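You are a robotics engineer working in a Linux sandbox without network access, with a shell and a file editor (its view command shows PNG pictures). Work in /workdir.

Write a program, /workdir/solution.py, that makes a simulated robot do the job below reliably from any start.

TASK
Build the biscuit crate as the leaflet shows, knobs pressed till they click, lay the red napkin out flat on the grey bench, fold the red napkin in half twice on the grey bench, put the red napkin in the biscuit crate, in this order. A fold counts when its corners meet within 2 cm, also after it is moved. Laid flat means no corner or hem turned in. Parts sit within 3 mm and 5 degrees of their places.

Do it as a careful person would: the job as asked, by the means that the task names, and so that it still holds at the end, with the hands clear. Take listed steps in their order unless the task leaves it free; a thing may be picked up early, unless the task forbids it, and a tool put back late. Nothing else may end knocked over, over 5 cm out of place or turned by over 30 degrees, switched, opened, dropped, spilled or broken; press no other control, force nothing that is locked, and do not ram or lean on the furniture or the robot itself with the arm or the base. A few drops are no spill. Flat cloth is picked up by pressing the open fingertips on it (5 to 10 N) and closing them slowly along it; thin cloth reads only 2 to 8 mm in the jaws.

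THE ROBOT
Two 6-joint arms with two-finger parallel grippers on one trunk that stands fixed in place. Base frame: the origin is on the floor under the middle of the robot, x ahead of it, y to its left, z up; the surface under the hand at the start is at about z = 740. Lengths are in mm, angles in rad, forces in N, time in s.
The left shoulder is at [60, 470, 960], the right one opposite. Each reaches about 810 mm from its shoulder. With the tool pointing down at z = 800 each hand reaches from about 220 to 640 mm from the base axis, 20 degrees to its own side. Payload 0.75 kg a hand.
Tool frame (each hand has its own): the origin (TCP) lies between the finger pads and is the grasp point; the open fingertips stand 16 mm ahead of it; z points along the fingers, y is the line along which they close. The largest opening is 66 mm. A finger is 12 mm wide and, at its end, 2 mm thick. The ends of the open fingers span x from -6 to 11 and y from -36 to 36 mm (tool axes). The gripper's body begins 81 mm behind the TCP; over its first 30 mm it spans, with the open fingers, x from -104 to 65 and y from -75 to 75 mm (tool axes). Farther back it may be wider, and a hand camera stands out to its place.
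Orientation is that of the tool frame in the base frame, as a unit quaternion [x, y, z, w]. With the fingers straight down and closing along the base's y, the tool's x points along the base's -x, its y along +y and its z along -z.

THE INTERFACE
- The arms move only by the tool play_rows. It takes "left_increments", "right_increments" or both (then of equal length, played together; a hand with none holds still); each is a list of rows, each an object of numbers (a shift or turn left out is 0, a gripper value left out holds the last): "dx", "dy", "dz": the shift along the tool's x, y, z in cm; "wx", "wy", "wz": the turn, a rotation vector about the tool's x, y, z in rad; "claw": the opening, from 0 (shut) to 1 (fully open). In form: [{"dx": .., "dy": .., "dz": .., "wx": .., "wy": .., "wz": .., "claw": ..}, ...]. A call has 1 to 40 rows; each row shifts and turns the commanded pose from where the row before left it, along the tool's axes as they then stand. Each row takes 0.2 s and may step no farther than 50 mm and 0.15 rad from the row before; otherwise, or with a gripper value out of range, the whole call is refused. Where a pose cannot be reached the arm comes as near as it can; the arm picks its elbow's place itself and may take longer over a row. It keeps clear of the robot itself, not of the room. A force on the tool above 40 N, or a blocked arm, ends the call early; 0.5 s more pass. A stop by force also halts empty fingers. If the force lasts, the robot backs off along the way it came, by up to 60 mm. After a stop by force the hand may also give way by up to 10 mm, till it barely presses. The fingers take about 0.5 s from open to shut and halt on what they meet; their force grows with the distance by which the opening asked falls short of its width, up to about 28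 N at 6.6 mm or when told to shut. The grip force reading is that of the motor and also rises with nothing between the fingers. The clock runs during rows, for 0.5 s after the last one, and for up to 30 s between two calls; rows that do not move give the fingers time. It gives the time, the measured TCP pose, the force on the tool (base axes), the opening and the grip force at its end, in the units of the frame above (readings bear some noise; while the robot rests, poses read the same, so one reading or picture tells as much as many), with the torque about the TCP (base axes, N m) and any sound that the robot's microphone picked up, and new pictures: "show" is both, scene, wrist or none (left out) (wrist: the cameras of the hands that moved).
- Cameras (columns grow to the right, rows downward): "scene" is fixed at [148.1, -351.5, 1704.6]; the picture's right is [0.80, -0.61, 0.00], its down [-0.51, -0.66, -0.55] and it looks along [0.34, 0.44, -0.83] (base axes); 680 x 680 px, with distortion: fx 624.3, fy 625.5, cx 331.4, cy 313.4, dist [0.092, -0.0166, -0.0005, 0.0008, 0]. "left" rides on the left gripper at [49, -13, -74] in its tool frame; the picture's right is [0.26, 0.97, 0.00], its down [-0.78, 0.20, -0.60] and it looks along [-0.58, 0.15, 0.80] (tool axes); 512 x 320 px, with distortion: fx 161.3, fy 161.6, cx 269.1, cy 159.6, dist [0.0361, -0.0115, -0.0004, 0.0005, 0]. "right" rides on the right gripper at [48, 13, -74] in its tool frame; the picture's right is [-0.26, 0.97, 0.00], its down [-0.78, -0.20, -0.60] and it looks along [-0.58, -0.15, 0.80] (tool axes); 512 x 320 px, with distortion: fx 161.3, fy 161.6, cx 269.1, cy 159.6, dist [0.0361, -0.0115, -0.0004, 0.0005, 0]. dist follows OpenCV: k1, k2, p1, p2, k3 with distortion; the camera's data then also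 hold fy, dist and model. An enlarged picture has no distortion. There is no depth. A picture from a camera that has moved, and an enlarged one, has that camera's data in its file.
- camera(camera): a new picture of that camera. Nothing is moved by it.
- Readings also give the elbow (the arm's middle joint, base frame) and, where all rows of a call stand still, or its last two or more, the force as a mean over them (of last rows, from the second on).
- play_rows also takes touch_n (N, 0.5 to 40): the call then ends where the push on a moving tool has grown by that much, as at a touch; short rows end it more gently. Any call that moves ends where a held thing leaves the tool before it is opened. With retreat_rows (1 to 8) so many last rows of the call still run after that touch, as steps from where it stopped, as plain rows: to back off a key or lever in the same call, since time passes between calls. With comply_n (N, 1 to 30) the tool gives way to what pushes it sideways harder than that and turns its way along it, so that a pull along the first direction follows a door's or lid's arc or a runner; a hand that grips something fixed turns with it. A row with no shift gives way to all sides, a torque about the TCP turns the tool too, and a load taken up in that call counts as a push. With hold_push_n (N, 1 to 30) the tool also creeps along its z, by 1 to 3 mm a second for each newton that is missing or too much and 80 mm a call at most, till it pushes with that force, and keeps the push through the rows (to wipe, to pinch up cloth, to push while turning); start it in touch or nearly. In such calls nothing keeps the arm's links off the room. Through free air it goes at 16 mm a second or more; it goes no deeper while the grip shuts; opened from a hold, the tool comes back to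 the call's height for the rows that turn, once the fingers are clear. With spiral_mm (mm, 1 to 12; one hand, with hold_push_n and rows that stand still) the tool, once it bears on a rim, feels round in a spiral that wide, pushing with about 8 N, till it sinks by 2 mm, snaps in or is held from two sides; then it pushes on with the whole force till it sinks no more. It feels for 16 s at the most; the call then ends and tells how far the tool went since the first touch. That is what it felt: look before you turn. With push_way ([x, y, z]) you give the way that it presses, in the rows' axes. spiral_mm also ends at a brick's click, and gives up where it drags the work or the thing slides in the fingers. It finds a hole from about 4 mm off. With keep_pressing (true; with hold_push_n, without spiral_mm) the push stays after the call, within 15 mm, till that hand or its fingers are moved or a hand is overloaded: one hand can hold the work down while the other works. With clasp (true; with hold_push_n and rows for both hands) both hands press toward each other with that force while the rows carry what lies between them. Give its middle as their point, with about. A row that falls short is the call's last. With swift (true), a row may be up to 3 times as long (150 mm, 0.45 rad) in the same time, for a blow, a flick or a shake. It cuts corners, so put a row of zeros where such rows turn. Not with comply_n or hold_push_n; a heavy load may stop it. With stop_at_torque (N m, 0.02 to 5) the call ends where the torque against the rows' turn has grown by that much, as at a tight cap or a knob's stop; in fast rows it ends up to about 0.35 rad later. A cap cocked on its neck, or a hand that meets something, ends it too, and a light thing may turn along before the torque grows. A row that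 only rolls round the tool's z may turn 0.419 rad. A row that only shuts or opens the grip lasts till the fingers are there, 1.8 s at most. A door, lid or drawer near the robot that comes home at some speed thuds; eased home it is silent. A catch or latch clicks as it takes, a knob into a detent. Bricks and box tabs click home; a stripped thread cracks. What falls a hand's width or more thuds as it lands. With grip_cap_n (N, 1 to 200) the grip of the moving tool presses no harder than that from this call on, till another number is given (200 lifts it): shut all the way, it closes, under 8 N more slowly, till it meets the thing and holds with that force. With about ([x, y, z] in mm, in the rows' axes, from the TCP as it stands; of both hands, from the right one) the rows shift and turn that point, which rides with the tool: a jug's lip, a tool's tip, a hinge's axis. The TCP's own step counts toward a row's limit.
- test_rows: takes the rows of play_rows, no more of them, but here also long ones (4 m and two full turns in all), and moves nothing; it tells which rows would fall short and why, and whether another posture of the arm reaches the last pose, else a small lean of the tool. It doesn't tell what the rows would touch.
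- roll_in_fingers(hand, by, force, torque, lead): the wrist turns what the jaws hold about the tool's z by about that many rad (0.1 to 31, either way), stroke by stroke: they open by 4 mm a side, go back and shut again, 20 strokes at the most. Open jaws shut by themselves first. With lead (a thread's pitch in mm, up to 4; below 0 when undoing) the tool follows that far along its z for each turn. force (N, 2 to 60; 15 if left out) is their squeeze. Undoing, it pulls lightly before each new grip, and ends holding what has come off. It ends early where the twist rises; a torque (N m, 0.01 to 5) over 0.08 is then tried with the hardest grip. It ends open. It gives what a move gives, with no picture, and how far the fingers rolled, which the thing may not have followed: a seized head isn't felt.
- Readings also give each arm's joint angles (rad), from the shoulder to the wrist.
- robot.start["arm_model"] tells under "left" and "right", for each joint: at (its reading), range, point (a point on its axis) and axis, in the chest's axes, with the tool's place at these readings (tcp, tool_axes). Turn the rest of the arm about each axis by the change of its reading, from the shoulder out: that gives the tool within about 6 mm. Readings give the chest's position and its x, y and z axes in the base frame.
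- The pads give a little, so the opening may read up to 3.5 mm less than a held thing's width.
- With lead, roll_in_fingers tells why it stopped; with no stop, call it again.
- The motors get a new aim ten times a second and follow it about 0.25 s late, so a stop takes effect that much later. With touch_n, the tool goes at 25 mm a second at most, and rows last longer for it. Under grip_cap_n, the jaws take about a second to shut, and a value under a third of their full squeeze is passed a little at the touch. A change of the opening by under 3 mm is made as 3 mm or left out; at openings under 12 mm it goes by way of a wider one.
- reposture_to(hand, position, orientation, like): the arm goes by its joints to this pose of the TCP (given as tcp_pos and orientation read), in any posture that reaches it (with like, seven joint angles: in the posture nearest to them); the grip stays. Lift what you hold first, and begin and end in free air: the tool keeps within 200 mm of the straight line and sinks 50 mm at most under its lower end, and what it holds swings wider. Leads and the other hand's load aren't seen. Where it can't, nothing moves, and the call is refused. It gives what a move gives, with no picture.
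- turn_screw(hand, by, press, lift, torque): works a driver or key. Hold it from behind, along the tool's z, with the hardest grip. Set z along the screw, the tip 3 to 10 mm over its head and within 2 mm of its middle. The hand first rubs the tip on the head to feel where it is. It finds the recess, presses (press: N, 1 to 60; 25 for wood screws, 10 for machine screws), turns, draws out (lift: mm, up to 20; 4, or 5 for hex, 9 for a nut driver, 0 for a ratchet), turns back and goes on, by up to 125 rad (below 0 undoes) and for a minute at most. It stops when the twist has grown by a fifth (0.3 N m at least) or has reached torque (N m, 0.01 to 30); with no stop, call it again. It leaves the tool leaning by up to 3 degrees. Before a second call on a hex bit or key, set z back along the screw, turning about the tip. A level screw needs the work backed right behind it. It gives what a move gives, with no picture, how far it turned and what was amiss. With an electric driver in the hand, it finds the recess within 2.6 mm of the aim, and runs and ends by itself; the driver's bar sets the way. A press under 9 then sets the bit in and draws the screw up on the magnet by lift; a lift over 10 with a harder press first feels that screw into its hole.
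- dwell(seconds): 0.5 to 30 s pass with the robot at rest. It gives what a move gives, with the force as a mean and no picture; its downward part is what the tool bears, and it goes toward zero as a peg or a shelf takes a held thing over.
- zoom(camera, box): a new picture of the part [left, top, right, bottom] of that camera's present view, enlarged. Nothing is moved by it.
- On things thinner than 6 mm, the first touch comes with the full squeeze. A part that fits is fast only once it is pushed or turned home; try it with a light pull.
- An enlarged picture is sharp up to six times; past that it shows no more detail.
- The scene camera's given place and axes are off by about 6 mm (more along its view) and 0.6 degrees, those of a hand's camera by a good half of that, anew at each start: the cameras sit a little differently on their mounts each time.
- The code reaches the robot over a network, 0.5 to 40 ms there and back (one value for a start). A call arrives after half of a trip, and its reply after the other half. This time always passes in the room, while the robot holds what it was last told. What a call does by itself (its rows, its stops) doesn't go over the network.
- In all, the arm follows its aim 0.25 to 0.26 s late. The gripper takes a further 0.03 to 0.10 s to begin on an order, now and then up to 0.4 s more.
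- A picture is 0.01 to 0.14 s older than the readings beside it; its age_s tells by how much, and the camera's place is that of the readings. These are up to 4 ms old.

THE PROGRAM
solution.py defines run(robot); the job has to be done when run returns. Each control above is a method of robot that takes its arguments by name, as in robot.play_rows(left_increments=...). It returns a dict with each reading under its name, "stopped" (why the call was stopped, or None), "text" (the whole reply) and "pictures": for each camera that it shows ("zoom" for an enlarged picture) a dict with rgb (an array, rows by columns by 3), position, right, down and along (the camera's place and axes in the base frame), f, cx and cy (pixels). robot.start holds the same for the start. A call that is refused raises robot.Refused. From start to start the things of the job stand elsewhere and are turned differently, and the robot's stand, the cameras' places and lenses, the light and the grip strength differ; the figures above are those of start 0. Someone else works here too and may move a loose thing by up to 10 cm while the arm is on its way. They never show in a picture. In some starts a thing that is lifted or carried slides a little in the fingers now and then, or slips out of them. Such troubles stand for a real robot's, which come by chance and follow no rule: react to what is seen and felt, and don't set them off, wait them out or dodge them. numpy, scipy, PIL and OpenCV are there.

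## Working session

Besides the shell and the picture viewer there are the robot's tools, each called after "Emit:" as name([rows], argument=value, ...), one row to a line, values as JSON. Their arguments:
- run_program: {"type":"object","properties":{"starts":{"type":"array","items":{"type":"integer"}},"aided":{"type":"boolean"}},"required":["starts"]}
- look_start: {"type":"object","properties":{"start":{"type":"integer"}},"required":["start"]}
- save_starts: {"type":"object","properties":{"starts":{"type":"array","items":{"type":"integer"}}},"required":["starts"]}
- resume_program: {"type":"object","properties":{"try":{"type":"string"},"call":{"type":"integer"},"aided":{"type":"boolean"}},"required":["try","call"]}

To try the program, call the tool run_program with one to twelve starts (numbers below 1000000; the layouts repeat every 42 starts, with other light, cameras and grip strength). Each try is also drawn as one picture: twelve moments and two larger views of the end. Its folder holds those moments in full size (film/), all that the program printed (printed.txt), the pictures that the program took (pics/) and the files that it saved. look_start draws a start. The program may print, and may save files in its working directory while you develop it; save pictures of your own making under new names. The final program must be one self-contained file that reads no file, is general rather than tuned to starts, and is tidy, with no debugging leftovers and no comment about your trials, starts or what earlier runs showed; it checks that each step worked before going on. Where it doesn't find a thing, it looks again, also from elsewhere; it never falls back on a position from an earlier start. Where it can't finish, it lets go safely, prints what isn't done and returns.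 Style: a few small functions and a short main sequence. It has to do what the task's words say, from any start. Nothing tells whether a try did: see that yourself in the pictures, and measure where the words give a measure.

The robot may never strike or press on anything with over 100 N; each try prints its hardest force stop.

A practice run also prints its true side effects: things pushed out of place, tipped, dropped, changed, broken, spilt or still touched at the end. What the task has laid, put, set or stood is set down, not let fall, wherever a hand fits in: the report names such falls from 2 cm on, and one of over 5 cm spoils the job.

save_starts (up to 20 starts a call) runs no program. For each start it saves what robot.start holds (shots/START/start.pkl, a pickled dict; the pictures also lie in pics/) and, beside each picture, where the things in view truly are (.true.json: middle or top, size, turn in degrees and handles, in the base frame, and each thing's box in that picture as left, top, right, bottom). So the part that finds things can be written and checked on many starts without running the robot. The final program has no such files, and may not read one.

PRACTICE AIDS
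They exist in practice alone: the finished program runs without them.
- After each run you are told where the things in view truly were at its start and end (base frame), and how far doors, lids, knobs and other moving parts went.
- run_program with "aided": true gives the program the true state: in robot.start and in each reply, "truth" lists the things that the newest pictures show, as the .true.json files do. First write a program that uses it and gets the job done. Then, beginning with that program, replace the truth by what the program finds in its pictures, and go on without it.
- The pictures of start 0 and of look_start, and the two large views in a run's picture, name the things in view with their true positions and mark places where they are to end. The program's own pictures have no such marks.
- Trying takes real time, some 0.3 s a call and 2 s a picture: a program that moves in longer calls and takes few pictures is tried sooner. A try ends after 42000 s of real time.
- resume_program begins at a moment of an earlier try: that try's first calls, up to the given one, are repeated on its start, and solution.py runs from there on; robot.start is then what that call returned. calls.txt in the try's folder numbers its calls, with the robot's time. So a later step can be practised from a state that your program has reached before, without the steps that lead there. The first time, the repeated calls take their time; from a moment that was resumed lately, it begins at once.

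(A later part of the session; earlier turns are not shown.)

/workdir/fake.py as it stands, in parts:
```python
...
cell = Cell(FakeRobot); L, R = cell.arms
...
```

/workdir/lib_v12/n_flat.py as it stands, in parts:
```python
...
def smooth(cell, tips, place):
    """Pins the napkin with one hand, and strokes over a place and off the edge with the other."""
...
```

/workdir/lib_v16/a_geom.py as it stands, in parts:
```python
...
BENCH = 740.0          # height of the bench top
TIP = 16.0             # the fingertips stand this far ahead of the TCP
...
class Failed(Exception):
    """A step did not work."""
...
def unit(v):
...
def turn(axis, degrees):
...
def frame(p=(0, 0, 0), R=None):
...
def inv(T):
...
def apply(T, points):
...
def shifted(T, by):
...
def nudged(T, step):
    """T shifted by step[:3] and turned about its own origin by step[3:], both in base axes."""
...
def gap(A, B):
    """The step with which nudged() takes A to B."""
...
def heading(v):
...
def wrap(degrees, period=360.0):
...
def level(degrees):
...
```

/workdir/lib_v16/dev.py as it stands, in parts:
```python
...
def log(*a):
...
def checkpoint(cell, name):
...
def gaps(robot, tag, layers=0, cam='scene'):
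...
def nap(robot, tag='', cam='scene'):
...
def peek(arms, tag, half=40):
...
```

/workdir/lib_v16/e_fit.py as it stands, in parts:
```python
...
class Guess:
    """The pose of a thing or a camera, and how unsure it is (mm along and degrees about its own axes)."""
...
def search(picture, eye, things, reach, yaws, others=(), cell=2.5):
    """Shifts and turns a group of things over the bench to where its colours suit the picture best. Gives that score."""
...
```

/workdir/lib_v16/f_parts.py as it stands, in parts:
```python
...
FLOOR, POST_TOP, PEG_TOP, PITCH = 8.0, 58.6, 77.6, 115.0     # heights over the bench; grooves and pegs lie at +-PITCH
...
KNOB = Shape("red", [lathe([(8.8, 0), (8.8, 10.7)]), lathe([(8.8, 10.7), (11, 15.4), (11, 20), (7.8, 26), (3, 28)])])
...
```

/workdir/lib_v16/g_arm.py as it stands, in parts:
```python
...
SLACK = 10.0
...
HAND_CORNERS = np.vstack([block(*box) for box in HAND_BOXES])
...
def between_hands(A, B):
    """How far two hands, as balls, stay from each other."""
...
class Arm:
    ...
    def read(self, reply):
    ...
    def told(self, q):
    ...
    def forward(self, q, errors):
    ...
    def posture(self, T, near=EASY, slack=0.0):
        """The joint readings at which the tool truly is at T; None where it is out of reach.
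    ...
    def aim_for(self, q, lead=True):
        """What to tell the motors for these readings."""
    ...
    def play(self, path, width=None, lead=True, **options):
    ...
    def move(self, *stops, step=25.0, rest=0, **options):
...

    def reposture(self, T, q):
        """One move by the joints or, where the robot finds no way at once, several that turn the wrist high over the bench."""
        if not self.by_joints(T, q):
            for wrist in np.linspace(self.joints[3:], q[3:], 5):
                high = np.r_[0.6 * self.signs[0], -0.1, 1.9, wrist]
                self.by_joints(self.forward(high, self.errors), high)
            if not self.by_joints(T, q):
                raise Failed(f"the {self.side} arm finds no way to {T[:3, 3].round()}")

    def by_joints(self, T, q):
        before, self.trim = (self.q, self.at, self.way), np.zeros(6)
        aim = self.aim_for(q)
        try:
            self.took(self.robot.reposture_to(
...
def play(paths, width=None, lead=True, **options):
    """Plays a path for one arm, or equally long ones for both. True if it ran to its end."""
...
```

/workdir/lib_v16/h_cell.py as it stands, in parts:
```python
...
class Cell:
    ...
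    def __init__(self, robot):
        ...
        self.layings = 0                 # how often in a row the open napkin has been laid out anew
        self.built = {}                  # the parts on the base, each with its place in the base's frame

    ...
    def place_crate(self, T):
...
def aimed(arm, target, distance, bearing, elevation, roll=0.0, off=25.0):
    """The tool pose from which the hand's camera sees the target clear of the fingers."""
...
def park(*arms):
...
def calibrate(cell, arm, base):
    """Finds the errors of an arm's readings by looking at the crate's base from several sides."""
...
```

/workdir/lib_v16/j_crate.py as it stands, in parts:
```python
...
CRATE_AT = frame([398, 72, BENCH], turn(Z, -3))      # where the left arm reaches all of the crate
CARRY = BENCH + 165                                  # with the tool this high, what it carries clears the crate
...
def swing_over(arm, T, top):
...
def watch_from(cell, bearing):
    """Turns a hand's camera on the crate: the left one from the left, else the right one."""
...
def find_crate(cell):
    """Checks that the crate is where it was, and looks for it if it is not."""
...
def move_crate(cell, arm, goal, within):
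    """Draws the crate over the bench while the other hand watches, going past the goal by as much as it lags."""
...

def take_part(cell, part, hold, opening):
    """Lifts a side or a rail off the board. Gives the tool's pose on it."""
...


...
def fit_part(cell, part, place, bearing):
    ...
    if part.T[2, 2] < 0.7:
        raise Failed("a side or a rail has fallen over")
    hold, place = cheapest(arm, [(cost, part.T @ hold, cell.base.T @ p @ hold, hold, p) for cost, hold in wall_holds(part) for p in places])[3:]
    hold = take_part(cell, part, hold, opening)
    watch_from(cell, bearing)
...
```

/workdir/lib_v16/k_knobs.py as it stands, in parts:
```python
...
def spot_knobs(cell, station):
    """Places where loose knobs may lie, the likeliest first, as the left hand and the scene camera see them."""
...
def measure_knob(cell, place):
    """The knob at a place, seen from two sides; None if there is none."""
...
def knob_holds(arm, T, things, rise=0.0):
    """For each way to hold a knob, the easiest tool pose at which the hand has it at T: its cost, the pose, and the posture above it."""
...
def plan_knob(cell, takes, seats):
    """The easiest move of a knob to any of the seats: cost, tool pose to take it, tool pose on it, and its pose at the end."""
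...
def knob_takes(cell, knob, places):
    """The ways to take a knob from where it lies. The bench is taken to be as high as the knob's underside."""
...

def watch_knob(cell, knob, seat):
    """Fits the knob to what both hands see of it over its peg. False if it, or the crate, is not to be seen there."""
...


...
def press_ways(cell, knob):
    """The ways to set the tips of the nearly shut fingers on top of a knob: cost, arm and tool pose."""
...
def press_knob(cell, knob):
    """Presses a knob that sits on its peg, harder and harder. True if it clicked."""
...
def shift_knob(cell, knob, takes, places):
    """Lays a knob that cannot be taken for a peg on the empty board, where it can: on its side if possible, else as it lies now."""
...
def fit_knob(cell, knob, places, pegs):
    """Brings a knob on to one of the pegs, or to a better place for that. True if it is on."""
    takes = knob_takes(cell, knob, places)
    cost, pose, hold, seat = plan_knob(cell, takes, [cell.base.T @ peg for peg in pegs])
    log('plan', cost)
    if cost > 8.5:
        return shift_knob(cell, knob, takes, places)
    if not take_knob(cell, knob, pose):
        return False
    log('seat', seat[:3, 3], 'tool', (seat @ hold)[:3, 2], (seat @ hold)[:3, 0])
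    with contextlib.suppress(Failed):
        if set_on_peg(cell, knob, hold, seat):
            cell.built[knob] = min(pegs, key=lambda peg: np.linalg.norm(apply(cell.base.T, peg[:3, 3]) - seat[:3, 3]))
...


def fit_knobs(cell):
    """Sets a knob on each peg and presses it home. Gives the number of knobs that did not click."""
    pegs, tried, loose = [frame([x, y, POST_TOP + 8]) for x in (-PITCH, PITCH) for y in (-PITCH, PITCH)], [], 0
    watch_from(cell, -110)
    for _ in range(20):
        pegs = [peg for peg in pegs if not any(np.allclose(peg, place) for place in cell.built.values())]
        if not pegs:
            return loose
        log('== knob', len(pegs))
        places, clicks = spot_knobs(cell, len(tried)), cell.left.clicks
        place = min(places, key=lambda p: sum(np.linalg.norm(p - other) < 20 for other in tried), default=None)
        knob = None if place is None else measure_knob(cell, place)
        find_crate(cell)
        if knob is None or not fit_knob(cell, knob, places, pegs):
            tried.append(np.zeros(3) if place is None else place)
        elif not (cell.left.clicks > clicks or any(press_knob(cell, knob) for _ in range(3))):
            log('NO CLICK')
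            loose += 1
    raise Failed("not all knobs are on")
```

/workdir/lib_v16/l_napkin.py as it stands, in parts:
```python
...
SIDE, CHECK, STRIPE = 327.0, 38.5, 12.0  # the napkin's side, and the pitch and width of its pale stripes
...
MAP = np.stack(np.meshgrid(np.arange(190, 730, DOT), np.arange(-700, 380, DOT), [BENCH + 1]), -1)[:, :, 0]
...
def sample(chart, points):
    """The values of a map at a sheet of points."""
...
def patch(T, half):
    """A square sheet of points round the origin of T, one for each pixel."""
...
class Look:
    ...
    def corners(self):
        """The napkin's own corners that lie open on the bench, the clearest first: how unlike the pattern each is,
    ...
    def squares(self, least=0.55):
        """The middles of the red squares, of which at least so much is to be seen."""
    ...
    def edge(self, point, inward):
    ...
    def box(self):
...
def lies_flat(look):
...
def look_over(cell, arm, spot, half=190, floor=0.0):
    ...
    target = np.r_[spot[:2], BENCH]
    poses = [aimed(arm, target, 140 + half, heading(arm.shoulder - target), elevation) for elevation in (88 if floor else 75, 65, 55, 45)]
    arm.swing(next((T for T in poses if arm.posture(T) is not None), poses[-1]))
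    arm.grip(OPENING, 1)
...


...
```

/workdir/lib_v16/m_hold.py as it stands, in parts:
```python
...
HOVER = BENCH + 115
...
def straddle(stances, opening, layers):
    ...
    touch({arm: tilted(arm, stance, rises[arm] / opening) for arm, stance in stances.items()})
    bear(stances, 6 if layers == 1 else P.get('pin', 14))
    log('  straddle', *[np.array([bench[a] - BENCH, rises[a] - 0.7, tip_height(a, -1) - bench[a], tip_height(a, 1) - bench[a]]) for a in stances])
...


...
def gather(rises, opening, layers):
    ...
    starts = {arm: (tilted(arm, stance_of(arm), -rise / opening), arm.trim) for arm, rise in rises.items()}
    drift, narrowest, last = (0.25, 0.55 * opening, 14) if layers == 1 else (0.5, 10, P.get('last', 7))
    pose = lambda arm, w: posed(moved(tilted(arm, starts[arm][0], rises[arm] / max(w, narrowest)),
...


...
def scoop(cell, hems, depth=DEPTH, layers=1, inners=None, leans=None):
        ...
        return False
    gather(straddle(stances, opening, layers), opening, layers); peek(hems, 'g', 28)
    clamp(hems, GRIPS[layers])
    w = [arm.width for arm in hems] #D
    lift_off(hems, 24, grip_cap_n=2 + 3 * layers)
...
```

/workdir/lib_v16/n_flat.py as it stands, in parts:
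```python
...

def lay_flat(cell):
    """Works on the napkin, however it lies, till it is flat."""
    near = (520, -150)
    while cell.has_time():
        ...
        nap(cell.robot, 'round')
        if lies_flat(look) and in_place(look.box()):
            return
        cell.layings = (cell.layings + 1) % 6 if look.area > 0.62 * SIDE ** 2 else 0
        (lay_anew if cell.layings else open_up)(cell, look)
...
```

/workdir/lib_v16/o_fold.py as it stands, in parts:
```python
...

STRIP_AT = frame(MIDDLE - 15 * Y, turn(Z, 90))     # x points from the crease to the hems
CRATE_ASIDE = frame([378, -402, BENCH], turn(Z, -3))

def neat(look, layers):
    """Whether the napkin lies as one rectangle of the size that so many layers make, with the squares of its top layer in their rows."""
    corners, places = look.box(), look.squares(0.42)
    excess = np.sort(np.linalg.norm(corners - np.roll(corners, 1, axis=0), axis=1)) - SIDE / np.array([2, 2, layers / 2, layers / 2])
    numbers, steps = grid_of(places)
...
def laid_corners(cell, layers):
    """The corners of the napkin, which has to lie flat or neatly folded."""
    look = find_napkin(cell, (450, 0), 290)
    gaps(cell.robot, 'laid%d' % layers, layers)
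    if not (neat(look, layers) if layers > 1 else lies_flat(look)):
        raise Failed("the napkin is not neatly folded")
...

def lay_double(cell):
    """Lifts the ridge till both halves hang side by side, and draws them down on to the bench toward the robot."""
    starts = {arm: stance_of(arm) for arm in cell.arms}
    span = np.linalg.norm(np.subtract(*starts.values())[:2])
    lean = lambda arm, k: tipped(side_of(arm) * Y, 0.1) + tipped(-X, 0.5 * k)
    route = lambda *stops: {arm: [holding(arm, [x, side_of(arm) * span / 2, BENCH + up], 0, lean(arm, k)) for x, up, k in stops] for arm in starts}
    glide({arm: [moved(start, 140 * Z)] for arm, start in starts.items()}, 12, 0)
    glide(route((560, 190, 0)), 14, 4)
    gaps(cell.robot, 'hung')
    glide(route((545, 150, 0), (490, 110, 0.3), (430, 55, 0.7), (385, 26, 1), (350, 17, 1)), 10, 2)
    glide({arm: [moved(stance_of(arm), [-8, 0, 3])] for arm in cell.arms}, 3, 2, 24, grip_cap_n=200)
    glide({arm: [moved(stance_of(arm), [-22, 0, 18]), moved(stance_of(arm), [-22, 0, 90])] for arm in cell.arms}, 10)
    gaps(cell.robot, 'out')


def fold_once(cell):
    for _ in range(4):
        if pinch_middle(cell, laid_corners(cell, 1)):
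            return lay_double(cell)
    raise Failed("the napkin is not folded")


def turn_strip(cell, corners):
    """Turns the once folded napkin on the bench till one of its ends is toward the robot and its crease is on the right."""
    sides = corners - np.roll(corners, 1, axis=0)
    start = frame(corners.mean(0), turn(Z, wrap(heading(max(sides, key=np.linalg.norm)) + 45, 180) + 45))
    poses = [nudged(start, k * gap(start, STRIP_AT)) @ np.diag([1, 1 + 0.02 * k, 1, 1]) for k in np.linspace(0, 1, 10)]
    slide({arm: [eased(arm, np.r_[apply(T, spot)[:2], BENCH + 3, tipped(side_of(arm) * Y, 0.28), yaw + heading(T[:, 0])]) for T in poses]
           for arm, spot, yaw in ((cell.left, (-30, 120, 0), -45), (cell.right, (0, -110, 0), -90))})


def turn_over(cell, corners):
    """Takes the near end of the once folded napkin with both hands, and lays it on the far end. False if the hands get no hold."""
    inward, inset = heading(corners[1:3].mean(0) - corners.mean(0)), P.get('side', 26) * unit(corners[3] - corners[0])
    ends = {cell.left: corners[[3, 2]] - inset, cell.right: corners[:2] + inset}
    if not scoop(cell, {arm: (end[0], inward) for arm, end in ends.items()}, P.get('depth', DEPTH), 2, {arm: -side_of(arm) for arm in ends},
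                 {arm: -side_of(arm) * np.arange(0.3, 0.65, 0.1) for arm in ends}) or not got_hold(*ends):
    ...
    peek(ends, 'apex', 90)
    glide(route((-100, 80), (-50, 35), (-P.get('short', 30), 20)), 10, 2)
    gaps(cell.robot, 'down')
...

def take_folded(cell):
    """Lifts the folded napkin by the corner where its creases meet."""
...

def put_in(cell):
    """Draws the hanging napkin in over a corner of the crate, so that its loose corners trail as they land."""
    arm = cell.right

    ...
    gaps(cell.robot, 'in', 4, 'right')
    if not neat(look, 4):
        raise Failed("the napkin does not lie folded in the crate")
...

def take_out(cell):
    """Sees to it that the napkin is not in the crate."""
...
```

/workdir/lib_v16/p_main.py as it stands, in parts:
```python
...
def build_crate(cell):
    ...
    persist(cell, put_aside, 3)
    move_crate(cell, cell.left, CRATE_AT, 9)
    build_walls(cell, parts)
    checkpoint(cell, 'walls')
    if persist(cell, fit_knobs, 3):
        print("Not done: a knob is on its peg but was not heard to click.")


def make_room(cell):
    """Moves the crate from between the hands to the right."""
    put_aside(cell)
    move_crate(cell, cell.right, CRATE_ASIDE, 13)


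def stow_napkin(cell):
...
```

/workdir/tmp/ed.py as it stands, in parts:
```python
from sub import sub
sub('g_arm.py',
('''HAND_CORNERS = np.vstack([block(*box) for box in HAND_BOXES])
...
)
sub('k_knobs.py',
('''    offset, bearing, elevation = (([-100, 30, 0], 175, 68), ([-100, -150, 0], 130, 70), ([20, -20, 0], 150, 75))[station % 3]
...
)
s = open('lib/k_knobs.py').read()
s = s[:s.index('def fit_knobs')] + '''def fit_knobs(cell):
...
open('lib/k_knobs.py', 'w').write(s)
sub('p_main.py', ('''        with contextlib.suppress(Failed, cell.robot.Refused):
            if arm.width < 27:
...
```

```bash
cd /workdir; cat sub.py; python3 - <<'E'
from sub import sub
sub('g_arm.py',
('''    def reposture(self, T, q):
        """One move by the joints or, where the robot finds no way at once, several that turn the wrist high over the bench."""
        if not self.by_joints(T, q):
            for wrist in np.linspace(self.joints[3:], q[3:], 5):
                high = np.r_[0.6 * self.signs[0], -0.1, 1.9, wrist]
                self.by_joints(self.forward(high, self.errors), high)
            if not self.by_joints(T, q):
                raise Failed(f"the {self.side} arm finds no way to {T[:3, 3].round()}")

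    def by_joints(self, T, q):
        before, self.trim = (self.q, self.at, self.way), np.zeros(6)
        aim = self.aim_for(q)
''','''    def raised(self, q):
        """The present posture and another, with the upper arm raised so far that no part of the hand dips on the way between them."""
        ends = np.array([self.q, q])
        tips = np.array([apply(self.told(end), TIP * Z)[2] for end in ends])
        floor = min(*tips, BENCH + 165) - 18
        for _ in range(10):
            lowest = min(apply(self.told(between), np.vstack([HAND_CORNERS, TIP * Z]))[:, 2].min() for between in np.linspace(*ends, 9))
            higher = ends - np.outer(tips < floor + 90, [0, 0.025, 0, 0, 0, 0])
            if lowest > floor or any(self.posture(self.forward(end, self.errors), end, SLACK) is None for end in higher):
                break
            ends = higher
        return ends

    def reposture(self, T, q):
        """One move by the joints. Where the robot finds no way at once, the wrist is turned high over the bench."""
        first, last = self.raised(q)
        if (first - self.q).any() or (last - q).any(): log('   raised', self.side, 100 * (self.q - first)[1], 100 * (q - last)[1]) #D
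        high = lambda posture: np.r_[0.6 * self.signs[0], -0.1, 1.9, posture[3:]]
        self.by_rows(first)
        if not (self.by_joints(last) or self.by_joints(high(first)) and self.by_rows(high(last)) and self.by_joints(last)):
            raise Failed(f"the {self.side} arm finds no way to {T[:3, 3].round()}")
        if not self.stopped:
            self.by_rows(q)

    def by_rows(self, q):
        count = int(np.ceil(np.abs(q - self.q) @ [20, 20, 15, 6, 9, 4]))
        return not count or self.play([self.forward(between, self.errors) for between in np.linspace(self.q, q, count + 1)[1:]])

    def by_joints(self, q):
        before, self.trim = (self.q, self.at, self.way), np.zeros(6)
        T, aim = self.forward(q, self.errors), self.aim_for(q)
'''))

sub('m_hold.py',
("bear(stances, 6 if layers == 1 else P.get('pin', 14))", "bear(stances, {1: 6, 2: 14, 4: 10}[layers])"),
("(0.5, 10, P.get('last', 7))", "(0.5, 10, 7)"),
("    gather(straddle(stances, opening, layers), opening, layers); peek(hems, 'g', 28)\n", "    gather(straddle(stances, opening, layers), opening, layers)\n    peek(hems, 'g', 28)\n"))
open('lib/m_hold.py','a').write('''

def stroke(stances, hover=HOVER):
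    """Smooths corners down, given a stance on the tip of each: the shut fingertips come out along the diagonal and sink on to the tip."""
    at = lambda arm, back, up: moved(stances[arm], back * arm.inner * level(stances[arm][5] + 90) + up * Z)
    for arm in stances:
        swing_over(arm, posed(at(arm, 42, 0)), hover)
    come_near({arm: at(arm, 42, 0) for arm in stances}, 0)
    glide({arm: [at(arm, back, up) for back, up in ((42, 6), (22, 4), (8, 1), (4, -2))] for arm in stances}, 5)
    lift_off(stances, 40)
    back_off(stances, hover - BENCH)
''')
sub('n_flat.py',
('''def lay_flat(cell):
    """Works on the napkin, however it lies, till it is flat."""
''','''def smooth(cell, corners):
    """Strokes the corners of the open napkin down, two at a time."""
    for pair in (corners[[3, 0]], corners[[2, 1]]):
        stances = {}
        for arm, corner in zip(cell.arms, pair):
            _, stance, arm.inner = footing(cell, arm, corner, heading(corners.mean(0) - corner), 0)
            stances.update({} if stance is None else {arm: stance})
        if stances:
            stroke(stances)


def lay_flat(cell):
    """Works on the napkin, however it lies, till it is flat. Gives its corners."""
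'''),
('''        if lies_flat(look) and in_place(look.box()):
            return
''','''        if len(look.squares()) > 61 and in_place(look.box()):
            lies_flat(look) #D
            smooth(cell, look.box())
            look = find_napkin(cell, MIDDLE)
            nap(cell.robot, 'smooth')
            if lies_flat(look) and in_place(look.box()):
                checkpoint(cell, 'flat')
                return look.box()
'''))
sub('l_napkin.py',
('''    poses = [aimed(arm, target, 140 + half, heading(arm.shoulder - target), elevation) for elevation in (88 if floor else 75, 65, 55, 45)]
''','''    distance, steepest = (400, 88) if floor else (140 + half, 75)
    poses = [aimed(arm, target, distance, heading(arm.shoulder - target), elevation) for elevation in (steepest, 65, 55, 45)]
'''))
E
grep -n "inner" lib/m_hold.py | head -30; python3 show.py 330 runs/131_start13/v0857_look.jpg runs/133_start13/v0881_look.jpg runs/133_start13/p0859_c.jpg runs/131_start13/p0845_upr.jpg
```

```text
def sub(p, *pairs):
    p = p if '/' in p else '/workdir/lib/' + p; s = open(p).read()
    for a, b in pairs:
        assert s.count(a) == 1, (p, a, s.count(a))
        s = s.replace(a, b)
    open(p, 'w').write(s)
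54:    """A stance with the fingertips at a point and the inner finger toward a heading."""
55:    return eased(arm, np.r_[point, lean, within_roll(arm, np.array(point), inward - 90 * arm.inner, 160)])
119:def footing(cell, arm, spot, inward, opening, inners=(1, -1), leans=LEANS, floor=0.0):
123:    for inner, lean in itertools.product(inners, leans if spot[0] - abs(level(inward)[0]) * opening / 2 > BRINK else ()):
124:        stance = np.r_[spot[:2], BENCH + floor + 2 + 5 * abs(lean), lean * level(inward)[:2], within_roll(arm, spot, inward - 90 * inner)]
128:            ways.append((cost, stance, inner))
133:    """The stance with the inner fingertip raised and the outer one lowered."""
134:    return stance + np.r_[0, 0, 0, tipped(-arm.inner * level(stance[5] + 90), slope), 0]
138:    """How high the inner (1) or the outer (-1) fingertip is."""
139:    return apply(arm.pose @ TIPS, finger * arm.inner * (arm.width / 2 + 1) * Y)[2]
143:    """Presses the outer fingertip of each hand on the bench and the inner one on the cloth, having felt how high each is.
144:    Gives how much higher the inner one is set."""
172:    """Nearly shuts each hand with both fingertips kept down, while it drifts toward the inner one."""
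176:                                      (opening - w) * drift * arm.inner * level(starts[arm][0][5] + 90)))
209:def scoop(cell, hems, depth=DEPTH, layers=1, inners=None, leans=None):
214:    def plan(arm, point, inners):
217:        cost, stance, arm.inner = footing(cell, arm, spot, inward, opening, inners, leans[arm] if leans else LEANS)
218:        log('  plan', arm.side, cost, stance, arm.inner)
221:    stances = {arm: plan(arm, hems[arm][0], [inners[arm]] if inners else (1, -1)) for arm in hems}
229:    stances = {arm: None if edge is None else plan(arm, edge, [arm.inner]) for arm, edge in edges.items()}
246:    _, stance, arm.inner = min(ways, key=lambda way: way[0])
298:    at = lambda arm, back, up: moved(stances[arm], back * arm.inner * level(stances[arm][5] + 90) + up * Z)
(1188, 660)
```

View /workdir/tmp/m.jpg

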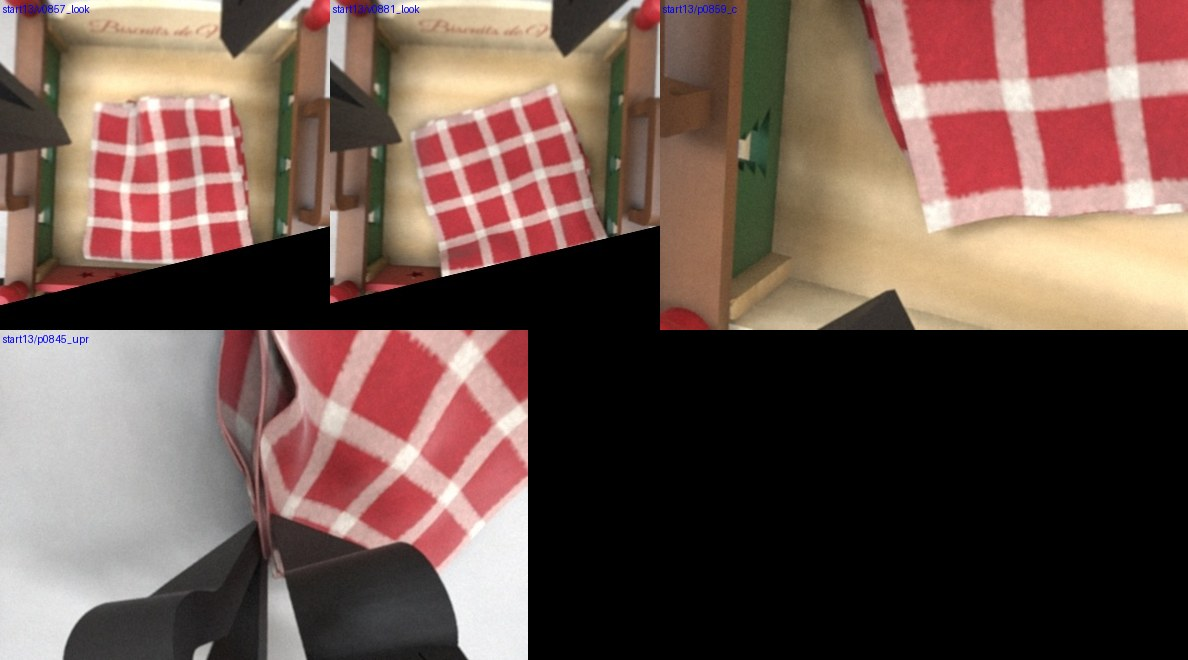

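```bash
cd /workdir; python3 - <<'E'
from sub import sub
s=open('lib/o_fold.py').read()
a=s.index('def lay_double'); b=s.index('def turn_over')
s=s[:a]+'''def lay_double(cell):
    """Lifts the ridge till both halves hang side by side in front of the bench, and draws them on to it over the edge."""
    starts = {arm: stance_of(arm) for arm in cell.arms}
    span = np.linalg.norm(np.subtract(*starts.values())[:2])
    lean = lambda arm, k: tipped(side_of(arm) * Y, 0.1) + tipped(X, 0.5 * k)
    route = lambda *stops: {arm: [holding(arm, [x, side_of(arm) * span / 2, BENCH + up], 0, lean(arm, k)) for x, up, k in stops] for arm in starts}
    glide({arm: [moved(start, 140 * Z)] for arm, start in starts.items()}, 12, 0)
    glide(route((330, 200, 0), (210, 200, 0)), 16, 4)
    gaps(cell.robot, 'hung')
    glide(route((210, 110, 0), (255, 70, 0), (330, 40, 0.4), (420, 24, 1), (440, 17, 1)), 11, 2)
    gaps(cell.robot, 'down')
    peek(cell.arms, 'down')
    glide({arm: [moved(stance_of(arm), [8, 0, 3])] for arm in cell.arms}, 3, 2, 24, grip_cap_n=200)
    glide({arm: [eased(arm, moved(stance_of(arm), [22, 0, up])) for up in (18, 90)] for arm in cell.arms}, 10)
    gaps(cell.robot, 'out')


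def fold_once(cell):
    if not any(pinch_middle(cell, lay_flat(cell)) for _ in range(4)):
        raise Failed("the napkin is not folded")
    lay_double(cell)


def turn_strip(cell, corners):
    """Turns the once folded napkin on the bench till one of its ends is toward the robot and its crease is on the left."""
    sides = corners - np.roll(corners, 1, axis=0)
    start = frame(corners.mean(0), turn(Z, wrap(heading(max(sides, key=np.linalg.norm)) + 45, 180) + 45))
    poses = [nudged(start, np.repeat([min(2 * k, 1), k], 3) * gap(start, STRIP_AT)) @ np.diag([1, 1 + 0.02 * k, 1, 1]) for k in np.linspace(0, 1, 11)]
    slide({arm: [eased(arm, np.r_[apply(T, spot)[:2], BENCH + 3, tipped(side_of(arm) * Y, 0.28), yaw + heading(T[:, 0])]) for T in poses]
           for arm, spot, yaw in ((cell.left, (30, 120, 0), -45), (cell.right, (0, -110, 0), -90))})


'''+s[b:]
a=s.index('def take_folded'); b=s.index('def take_out')
s=s[:a]+'''def draw_near(arm, corners, by):
    """Slides the folded napkin over the bench by its leading corner."""
    lead = max(corners, key=lambda corner: corner @ by)
    first = holding(arm, lead + 42 * unit(corners.mean(0) - lead) + 3 * Z, heading(lead - arm.shoulder) + 90 * arm.inner)
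    slide({arm: [first, eased(arm, moved(first, by))]})


def lift_folded(cell, corners):
    """Lifts the folded napkin with the right hand by the corner where its four corners meet. False if a layer stays behind."""
    arm, tip, inward = cell.right, corners[1], heading(corners[3] - corners[1])
    if not (scoop(cell, {arm: (tip, inward)}, 50, 4, {arm: 1}, {arm: [0]}) and got_hold(arm)):
        return False
    gaps(cell.robot, 'scooped')
    start = stance_of(arm)[:3]
    route = lambda *stops: {arm: [holding(arm, start + along * level(inward) + up * Z, inward) for along, up in stops]}
    glide(route((14, 30)), 8, 2)
    look, behind = look_with(cell, arm, tip, 60), patch(frame(tip + 20 * level(inward), turn(Z, inward)), 7)
    gaps(cell.robot, 'peeled')
    log('BEHIND', float(sample(look.dye, behind).mean()), float(sample(look.free, behind).mean()))
    if sample(look.dye, behind).mean() > 0.3:
        glide(route((0, -2)), 8, 2)
        roll_out([arm], inward + 180, 8, 44)
        return False
    glide(route((25, 60), (110, 180), (120, 290)))
    return True


def take_folded(cell):
    for _ in range(6):
        corners = laid_corners(cell, 4)
        by = TIP_AT - corners[1]
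        if np.linalg.norm(by) > 50:
            draw_near(cell.right, corners, by)
        elif lift_folded(cell, corners):
            return
    raise Failed("the folded napkin is not taken up")


def put_in(cell):
    """Lays the hanging napkin down from one corner of the crate toward the opposite one."""
    arm = cell.right
    inward = lambda: heading(cell.base.T[:, 0]) + 135
    route = lambda *stops: {arm: [holding(arm, cell.base.T[:3, 3] + along * level(inward()) + (FLOOR + up) * Z, inward()) for along, up in stops]}
    take_folded(cell)
    gaps(cell.robot, 'hang')
    glide(route((60, 325)))
    watch_from(cell, 100)
    find_crate(cell)
    glide(route((60, 325), (85, 220)), 14, 3)
    glide(route((85, 190), (50, 140), (5, 88), (-36, 46), (-56, 22)), 8, 2)
    gaps(cell.robot, 'laid', cam='right')
    peek([arm], 'laid', 70)
    roll_out([arm], inward() + 180, 8, 44, 180)
    park(cell.left)


def look_in_crate(cell):
    back_off([cell.right], 180)
    look = look_over(cell, cell.right, cell.base.T[:3, 3], 140, FLOOR + 3)
    if look.area < 0.03 * SIDE ** 2:
        return None
    return look


def tidy_in_crate(cell):
    """Strokes down the corners by which the napkin was held, and checks that it is still neatly folded."""
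    arm, look = cell.right, look_in_crate(cell)
    gaps(cell.robot, 'in', 4, 'right')
    if look:
        neat(look, 4) #D
        tip = apply(cell.base.T, np.clip(apply(inv(cell.base.T), look.box()[1]), -72, 72)) + (FLOOR + 3) * Z
        stroke({arm: holding(arm, tip, heading(cell.base.T[:, 0]) + 135)}, BENCH + 180)
        look = look_in_crate(cell)
        gaps(cell.robot, 'stroked', 4, 'right')
    if not (look and neat(look, 4)):
        raise Failed("the napkin does not lie folded in the crate")


'''+s[b:]
open('lib/o_fold.py','w').write(s)
sub('o_fold.py',
('''STRIP_AT = frame(MIDDLE - 15 * Y, turn(Z, 90))     # x points from the crease to the hems
''','''STRIP_AT = frame(MIDDLE + 15 * Y, turn(Z, 90))     # x points from the hems to the crease
TIP_AT = np.array([490, -115, BENCH + 1])          # where the right hand can stand upright on the folded napkin's loose corner
'''),
('''    """The corners of the napkin, which has to lie flat or neatly folded."""''','''    """The corners of the napkin, which has to lie neatly folded."""'''),
("    if not (neat(look, layers) if layers > 1 else lies_flat(look)):","    if not neat(look, layers):"),
("P.get('side', 26)","26"),("P.get('depth', DEPTH)","DEPTH"),("(-P.get('short', 30), 20)","(-30, 20)"))
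sub('p_main.py',
('''    lay_flat(cell)
    checkpoint(cell, 'flat')
''',''),
('''    put_in(cell)
''','''    put_in(cell)
    tidy_in_crate(cell)
'''))
E
sed -n '/^def take_out/,$p' lib/o_fold.py; python3 - <<'E'
exec(open('/workdir/lk.py').read())
import glob
for f in ('131_start13/v0857','133_start13/v0881','132_start13/v0857'):
  for g in glob.glob('/workdir/runs/'+f[:-3]+'*_look.pkl')[-1:]:
    look,d=load_look(g,11); print(g, look.area/SIDE**2, d['middle'], look.points.min(0), look.points.max(0))
E
```

```text
def take_out(cell):
    """Sees to it that the napkin is not in the crate."""
    for _ in range(6):
        back_off([cell.right], 180)
        look = look_in_crate(cell)
        inside = look.points[np.abs(apply(inv(cell.base.T), look.points)[:, :2]).max(1) < 110]
        if len(inside) * DOT ** 2 < 0.03 * SIDE ** 2:
            return
        spot = 0.6 * cell.base.T[:3, 3] + 0.4 * cell.chance.choice(inside)
        if pluck(cell, cell.right, spot, FLOOR + 2) and got_hold(cell.right):
            trail(cell.right, (320, 150), (500, -150))
            let_go(cell.right)
/workdir/runs/131_start13/v0828_look.pkl 0.2502104199983166 (450, 0) [ 343. -202.  741.] [532.   -5.5 741. ]
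/workdir/runs/133_start13/v0881_look.pkl 0.2880439356956485 [ 373.95 -395.25  740.  ] [ 232.  -506.5  741. ] [ 454. -202.  741.]
/workdir/runs/132_start13/v0828_look.pkl 0.2502104199983166 (450, 0) [ 343. -202.  741.] [532.   -5.5 741. ]
```

```bash
cd /workdir; python3 - <<'E'
from sub import sub
sub('o_fold.py',
('''    look = look_over(cell, cell.right, cell.base.T[:3, 3], 140, FLOOR + 3)
    if look.area < 0.03 * SIDE ** 2:
        return None
    return look
''','''    return look_over(cell, cell.right, cell.base.T[:3, 3], 140, FLOOR + 3)
'''),
("    if look:\n","    if look.area > 0.15 * SIDE ** 2:\n"),
("    if not (look and neat(look, 4)):","    if not neat(look, 4):"),
('''        back_off([cell.right], 180)
        look = look_in_crate(cell)
        inside''','''        look = look_in_crate(cell)
        inside'''),
('''    corners, places = look.box(), look.squares(0.42)
''','''    places = look.squares(0.42)
    if len(places) < 8:
        return False
    corners = look.box()
'''))
E
cat > t35.py <<'E'
exec(open('mock.py').read())
c=fresh(); c.place_crate(CRATE_AT); L=c.left
print(L.told(np.array([-1.2,0.9,0.8,-0.3,0.6,0.5])).round(1))
things=[t for t in c.things if t.shape is not KNOB]
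for x,y in ((-1,-1),(1,-1),(-1,1),(1,1)):
    seat=c.base.T@frame([x*PITCH,y*PITCH,POST_TOP+8])
    poses=[v[1] for v in knob_holds(L,seat,things).values() if v[0]<7]
    k=Guess(seat,KNOB); c.things=things+[k]
    presses=[p for cost,a,p in press_ways(c,k) if a is L and cost<4]
    for b in (-125,-110,-90,-70,-55):
        watch_from(c,b); W=c.right.goal
        f=lambda ps:np.percentile([min(between_hands(shifted(p,u*Z),W) for u in (0,80,130)) for p in ps],[0,20,50]).round() if ps else None
        print(x,y,b,W[:3,3].round(),len(poses),f(poses),len(presses),f(presses))
E
python3 t35.py
```

```text
[[   0.     1.     0.1  289.5]
 [   0.6    0.1   -0.8 -212.5]
 [  -0.8    0.1   -0.6  932.9]
 [   0.     0.     0.     1. ]]
-1 -1 -125 [ 262. -122.  995.] 48 [-39. -27.   2.] 184 [-72. -33. -15.]
-1 -1 -110 [ 317. -151.  995.] 48 [-23.   3.  31.] 184 [-45.  -2.   8.]
-1 -1 -90 [ 398. -165.  995.] 48 [15. 57. 83.] 184 [ 5. 46. 57.]
-1 -1 -70 [ 479. -151.  995.] 48 [ 86. 111. 131.] 184 [ 56.  96. 113.]Traceback (most recent call last):
  File "/workdir/t35.py", line 11, in <module>
    watch_from(c,b); W=c.right.goal
    ~~~~~~~~~~^^^^^
  File "/workdir/lib/j_crate.py", line 56, in watch_from
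    cell.watcher.swing(next((T for T in poses if cell.watcher.posture(T) is not None), poses[0]))
    ~~~~~~~~~~~~~~~~~~^^^^^^^^^^^^^^^^^^^^^^^^^^^^^^^^^^^^^^^^^^^^^^^^^^^^^^^^^^^^^^^^^^^^^^^^^^^
  File "/workdir/lib/g_arm.py", line 225, in swing
    raise Failed(f"the {self.side} arm cannot reach {T[:3, 3].round()}")
Failed: the right arm cannot reach [ 534. -122.  995.]
```

```bash
cd /workdir; sed -i 's/(-125,-110,-90,-70,-55)/(-125,-110,-90,-70)/' t35.py; python3 t35.py | tail -16; sed -n 340,358p runs/101_start38/log.txt | cut -c1-170
```

```text
-1 -1 -125 [ 262. -122.  995.] 48 [-39. -27.   2.] 184 [-72. -33. -15.]
-1 -1 -110 [ 317. -151.  995.] 48 [-23.   3.  31.] 184 [-45.  -2.   8.]
-1 -1 -90 [ 398. -165.  995.] 48 [15. 57. 83.] 184 [ 5. 46. 57.]
-1 -1 -70 [ 479. -151.  995.] 48 [ 86. 111. 131.] 184 [ 56.  96. 113.]
1 -1 -125 [ 262. -122.  995.] 24 [123. 133. 147.] 0 None
1 -1 -110 [ 317. -151.  995.] 24 [ 92. 107. 122.] 0 None
1 -1 -90 [ 398. -165.  995.] 24 [56. 77. 93.] 0 None
1 -1 -70 [ 479. -151.  995.] 24 [21. 50. 70.] 0 None
-1 1 -125 [ 262. -122.  995.] 48 [ 90. 174. 195.] 218 [131. 176. 202.]
-1 1 -110 [ 317. -151.  995.] 48 [132. 186. 215.] 218 [160. 208. 232.]
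-1 1 -90 [ 398. -165.  995.] 48 [173. 198. 235.] 218 [191. 240. 264.]
-1 1 -70 [ 479. -151.  995.] 48 [193. 219. 260.] 218 [213. 260. 285.]
1 1 -125 [ 262. -122.  995.] 48 [203. 288. 327.] 198 [219. 266. 290.]
1 1 -110 [ 317. -151.  995.] 48 [196. 278. 324.] 198 [206. 257. 279.]
1 1 -90 [ 398. -165.  995.] 48 [185. 252. 307.] 198 [180. 235. 252.]
1 1 -70 [ 479. -151.  995.] 48 [173. 218. 272.] 198 [148. 199. 215.]
1105 #948   peg 0.83 [0.72, 0.87] moved [-0.1  0.2 -0.   1.1 -0.4  0. ] off [ 0.8  1.2 14. ] axis [-0.4 -1.1] err [ 0.8  1.  -2. ] F [-8.   3.4  2.3]
1108 #951   peg 0.84 [0.76, 0.83] moved [ 0.   0.1  0.2  0.8 -0.2 -0. ] off [ 0.8 -0.4  9.1] axis [ 0.1 -0.5] err [ 0.9 -0.4  7.8] F [-4.8  6.   8.8]
1114 #954   peg 0.80 [0.79, 0.85] moved [-2.6  1.8 -0.1  1.1  0.9 -0. ] off [0.1 0.2 1.7] axis [ 1.  -0.6] err [ 2.7 -1.4  0.7] F [ 5.7 -3.2  2. ]
1118 #957 press plan 0.27 left [ 0. -0. -1.] [0.7 0.7 0. ]
1123 #961   press look 0.81 [ 2.1 -1.1  0. ]
1128 #964    SOUND heard: snap
1130 #965   lean 6 off [-0.  -1.   0.1] F [ 7.7 -8.4 18. ] w 3.60
1133 #967 == knob 1
1136 #971 spots [350.5 464. ]
1144 #978 knob [350.5 464.  754. ] [0.87, 0.25, 0.48, 0.27] [350.9 459.6 758.5] tilt 81.92 -14.35
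1144 #979 crate 0 0.42 [ 4.2  1.7 -1.9]
1144 #979 rise 0.24
1144 #979 plan 5.12
1152 #984 pick 0.94 [-0.5  0.3 -0. ] [ 0.1  0.5 -0.1] tool [-0.5  0.1 -0.8] [-0.8  0.2  0.6]
1154 #985 at l p [364.2 456.2 766.4] err [ 2.2 -0.7  0.4] [-0.1 -0.1 -0.1] F [-6.4 -0.1  3.9] w 31.00
1156 #986 shut l p [364.9 456.1 766.4] err [ 2.9 -0.8  0.4] [-0.1 -0.1 -0.1] F [-8.5  0.6  6.3] w 20.90
1159 #988 seat [ 325.9 -201.4  806.6] tool [ 0.1 -0.7 -0.7] [-0.1  0.7 -0.7]
1159 #989    REFUSED swing left [-0.1  0.3  1.8  0.1  1.6  0.1] [-1.2  0.9  0.8 -0.3  0.6  0.5] it found no way there; nothing moved
1165 #995    REFUSED swing left [-0.6 -0.1  1.9 -0.3  0.6  0.4] [-1.2  0.9  0.8 -0.3  0.6  0.5] it found no way there; nothing moved
```

```bash
cd /workdir; python3 - <<'E'
from sub import sub
sub('j_crate.py',
('''def take_part(cell, part, hold, opening):''','''def keep_in_reach(cell):
    """Draws the crate back if it has been moved."""
    if np.any(np.abs(gap(cell.base.T, CRATE_AT)[[0, 1, 5]]) > [30, 30, 0.25]):
        move_crate(cell, cell.left, CRATE_AT, 9)


def take_part(cell, part, hold, opening):'''),
('''        raise Failed("a side or a rail has fallen over")
''','''        raise Failed("a side or a rail has fallen over")
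    keep_in_reach(cell)
'''))
sub('k_knobs.py',
('''def watch_knob(cell, knob, seat):''','''def watch_peg(cell, seat):
    """Turns the right hand's camera on the crate from where it leaves the left hand room over a peg."""
    watch_from(cell, -70 if np.all((seat - cell.base.T)[:2, 3] < 0) else -110)


def watch_knob(cell, knob, seat):'''),
('''        park(cell.left)
    swing_over(arm, pose, CARRY)
    arm.move(shifted(pose, 25 * Z), width=40''','''        park(cell.left)
    else:
        watch_peg(cell, knob.T)
    swing_over(arm, pose, CARRY)
    arm.move(shifted(pose, 25 * Z), width=40'''),
('''    takes = knob_takes(cell, knob, places)
    cost, pose, hold, seat = plan_knob(cell, takes, [cell.base.T @ peg for peg in pegs])
    log('plan', cost)
    if cost > 8.5:
        return shift_knob(cell, knob, takes, places)
    if not take_knob''','''    takes = knob_takes(cell, knob, places)
    cost, pose, hold, seat = plan_knob(cell, takes, [cell.base.T @ peg for peg in pegs])
    log('plan', cost)
    if cost > 8.5:
        if (knob.T - cell.base.T)[1, 3] < PITCH + 50:
            move_crate(cell, cell.left, shifted(CRATE_AT, -70 * Y), 9)
            takes = knob_takes(cell, knob, places)
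        return shift_knob(cell, knob, takes, places)
    watch_peg(cell, seat)
    if not take_knob'''))
s=open('lib/k_knobs.py').read()
s=s[:s.index('def fit_knobs')]+'''def fit_knobs(cell):
    """Sets a knob on each peg and presses it home."""
    pegs, tried = [frame([x, y, POST_TOP + 8]) for x in (-PITCH, PITCH) for y in (-PITCH, PITCH)], []
    watch_from(cell, -110)
    for _ in range(20):
        if cell.unpressed and not any(press_knob(cell, cell.unpressed) for _ in range(3)):
            log('NO CLICK')
            print("Not done: a knob is on its peg but was not heard to click.")
        cell.unpressed = None
        pegs = [peg for peg in pegs if not any(np.allclose(peg, place) for place in cell.built.values())]
        if not pegs:
            return
        log('== knob', len(pegs))
        keep_in_reach(cell)
        places, clicks = spot_knobs(cell, len(tried)), cell.left.clicks
        place = min(places, key=lambda p: sum(np.linalg.norm(p - other) < 20 for other in tried), default=None)
        knob = None if place is None else measure_knob(cell, place)
        find_crate(cell)
        if knob is None or not fit_knob(cell, knob, places, pegs):
            tried.append(np.zeros(3) if place is None else place)
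        elif cell.left.clicks == clicks:
            cell.unpressed = knob
    raise Failed("not all knobs are on")
'''
open('lib/k_knobs.py','w').write(s)
sub('h_cell.py',
('''        self.built = {} ''','''        self.unpressed = None            # a knob that is on its peg but not yet pressed home
        self.built = {} '''))
sub('p_main.py',
('''    move_crate(cell, cell.left, CRATE_AT, 9)
    build_walls''','''    move_crate(cell, cell.left, CRATE_AT, 9)
    if len(cell.right.sightings) < 4:    # the base stood too far from that arm
        watch_from(cell, 100)
        find_crate(cell)
        park(cell.left)
        calibrate(cell, cell.right, cell.base)
    build_walls'''),
('''    if persist(cell, fit_knobs, 3):
        print("Not done: a knob is on its peg but was not heard to click.")
''','''    persist(cell, fit_knobs, 3)
'''),
('''    put_aside(cell)
    move_crate(cell, cell.right''','''    put_aside(cell)
    if cell.base.T[1, 3] > CRATE_AT[1, 3]:
        keep_in_reach(cell)
    move_crate(cell, cell.right'''))
E
cat > t31.py <<'E'
exec(open('mock.py').read())
import glob, traceback
def tryit(name, f):
    c=fresh()
    t=c.robot.t
    try: r=f(c); print('OK', name, round(c.robot.t-t), r if not isinstance(r,np.ndarray) else '')
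    except Exception as e: print('FAIL', name, repr(e)); traceback.print_exc(limit=-3) if not isinstance(e,Failed) else None
D=np.array([[-1,-1,0],[1,-1,0],[1,1,0],[-1,1,0]])
def sq(dx=0,dy=0,a=0,sx=SIDE,sy=SIDE): return MIDDLE+[dx,dy,0]+(D*[sx/2,sy/2,0])@turn(Z,a).T
class FL:
    dye=np.zeros(MAP.shape[:2]); free=dye; area=1e6
    def __init__(s,hem): s.hem=hem
    def edge(s,p,i): return p
    def box(s): return s.hem
log=lambda *a: print('    ',*a) if 'raised' in str(a[0]) and VERB else None
VERB=0
look_with=lambda cell,arm,middle,half,floor=0: FL(sq(378-450,-402,0,166,166))
E
cat > t33.py <<'E'
exec(open('t31.py').read())
VERB=0
for d in ((0,0,0),(39,39,13),(39,-39,-13),(-39,39,-13),(-39,-39,13),(20,0,5)):
    tryit(('smooth',d), lambda c: smooth(c,sq(*d)))
def f1(c,d):
    assert pinch_middle(c,sq(*d)); lay_double(c); print([stance_of(a).round(2) for a in c.arms])
for d in ((0,0,0),(39,39,13),(-39,-39,13),(39,-39,-13)):
    tryit(('fold1',d), lambda c: f1(c,d))
for x,y,a in ((350,0,0),(365,10,5),(380,-10,-5),(340,0,0),(450,15,80),(480,40,100)):
    tryit(('turn',x,y,a), lambda c: turn_strip(c, sq(x-450,y,a,SIDE/2)))
for d in ((0,15,0),(-10,0,0),(20,30,10),(20,-30,-10),(-5,30,-10),(-5,-30,10),(20,30,-10),(20,-30,10),(39,15,0)):
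    tryit(('fold2',d), lambda c: turn_over(c,sq(*d,sy=SIDE/2)))
find_crate=lambda c: None; neat=lambda *a: True
VERB=1
for d in ((80,15,0),(100,40,8),(70,-15,-8)):
    seq=iter([sq(*d,sx=166,sy=166)]+[sq(490-83-450,-115+83,d[2],166,166)]*9)
    laid_corners=lambda c,l: next(seq)
    tryit(('put',d), lambda c: (put_in(c), tidy_in_crate(c)))
E
python3 t33.py
```

```text
OK ('smooth', (0, 0, 0)) 26 None
OK ('smooth', (39, 39, 13)) 24 None
OK ('smooth', (39, -39, -13)) 24 None
OK ('smooth', (-39, 39, -13)) 24 None
OK ('smooth', (-39, -39, 13)) 24 None
OK ('smooth', (20, 0, 5)) 26 None
[array([470.  , 143.5 , 850.  ,  -0.25,   0.32, -90.  ]), array([ 470.  , -143.5 ,  850.  ,    0.25,    0.32,   90.  ])]
OK ('fold1', (0, 0, 0)) 38 None
[array([470.  , 143.5 , 850.  ,  -0.25,   0.32, -90.  ]), array([ 470.  , -143.5 ,  850.  ,    0.25,    0.32,   90.  ])]
OK ('fold1', (39, 39, 13)) 39 None
[array([470.  , 143.5 , 850.  ,  -0.25,   0.32, -90.  ]), array([ 470.  , -143.5 ,  850.  ,    0.25,    0.32,   90.  ])]
OK ('fold1', (-39, -39, 13)) 38 None
[array([470.  , 143.5 , 850.  ,  -0.25,   0.32, -90.  ]), array([ 470.  , -143.5 ,  850.  ,    0.25,    0.32,   90.  ])]
OK ('fold1', (39, -39, -13)) 39 None
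OK ('turn', 350, 0, 0) 24 None
OK ('turn', 365, 10, 5) 23 None
OK ('turn', 380, -10, -5) 23 None
OK ('turn', 340, 0, 0) 24 None
OK ('turn', 450, 15, 80) 17 None
FAIL ('turn', 480, 40, 100) Failed('the right arm cannot reach [592.  55. 759.]')
OK ('fold2', (0, 15, 0)) 35 True
OK ('fold2', (-10, 0, 0)) 35 True
FAIL ('fold2', (20, 30, 10)) Failed('the right arm cannot reach [641. -10. 776.]')
FAIL ('fold2', (20, -30, -10)) Failed('the left arm cannot reach [641.  10. 776.]')
OK ('fold2', (-5, 30, -10)) 35 True
OK ('fold2', (-5, -30, 10)) 35 True
OK ('fold2', (20, 30, -10)) 35 True
OK ('fold2', (20, -30, 10)) 35 True
FAIL ('fold2', (39, 15, 0)) Failed('the right arm cannot reach [651. -56. 770.]')
OK ('put', (80, 15, 0)) 87 (None, None)
FAIL ('put', (100, 40, 8)) Failed('the right arm cannot reach [ 345. -112.  744.]')
OK ('put', (70, -15, -8)) 86 (None, None)
```

```bash
cd /workdir; python3 - <<'E'
import re,glob,numpy as np
np.set_printoptions(precision=0,suppress=True,linewidth=200)
for d in sorted(glob.glob('runs/101_*')):
    for l in open(d+'/log.txt'):
        m=re.search(r'NAP (laid2|laid1) (\[\[.*\]\])',l)
        if m:
            C=np.array(eval(m.group(2)),float)
            if m.group(1)=='laid2':
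                g=np.linalg.norm(C[:,None]-C,axis=-1); j=g[0].argmax(); v=C[j]-C[0]
                print(d[9:],l[:11],C.mean(0)[:2], round(np.degrees(np.arctan2(v[1],v[0]))%180))
E
```

```text
start13  948 #729   [492. -11.] 89
start13  976 #743   [452. -76.] 2
start16 1558 #1049  [504.   0.] 85
start16 1591 #1065  [462. -62.] 178
start16 1865 #1220  [503.  11.] 92
start16 1898 #1236  [461. -64.] 3
start16 1931 #1259  [455. -58.] 0
start18 1192 #865   [488.  10.] 91
start18 1472 #1009  [489.   4.] 89
start18 1505 #1025  [450. -60.] 3
start18 1538 #1047  [450. -55.] 3
start2 1255 #951   [501.  10.] 91
start2 1286 #967   [455. -60.] 1
start22 1359 #958   [495. -12.] 88
start22 1390 #974   [456. -68.] 1
start29  992 #755   [506.   4.] 86
start29 1502 #1005  [511.   4.] 89
start29 1530 #1019  [472. -59.] 4
start29 1934 #1236  [510.   7.] 92
start29 1962 #1250  [466. -53.] 2
start4 1534 #1075  [486. -13.] 91
start4 1907 #1283  [485. -13.] 90
start7 1441 #1159  [487.  16.] 89
start7 1769 #1334  [496.   9.] 90
start7 1800 #1350  [453. -56.] 2
start9 1201 #890   [493.  -4.] 90
start9 1229 #904   [450. -69.] 3
start9 1532 #1074  [491.  -4.] 89
start9 1561 #1088  [448. -72.] 2
start9 1588 #1108  [453. -72.] 8
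```

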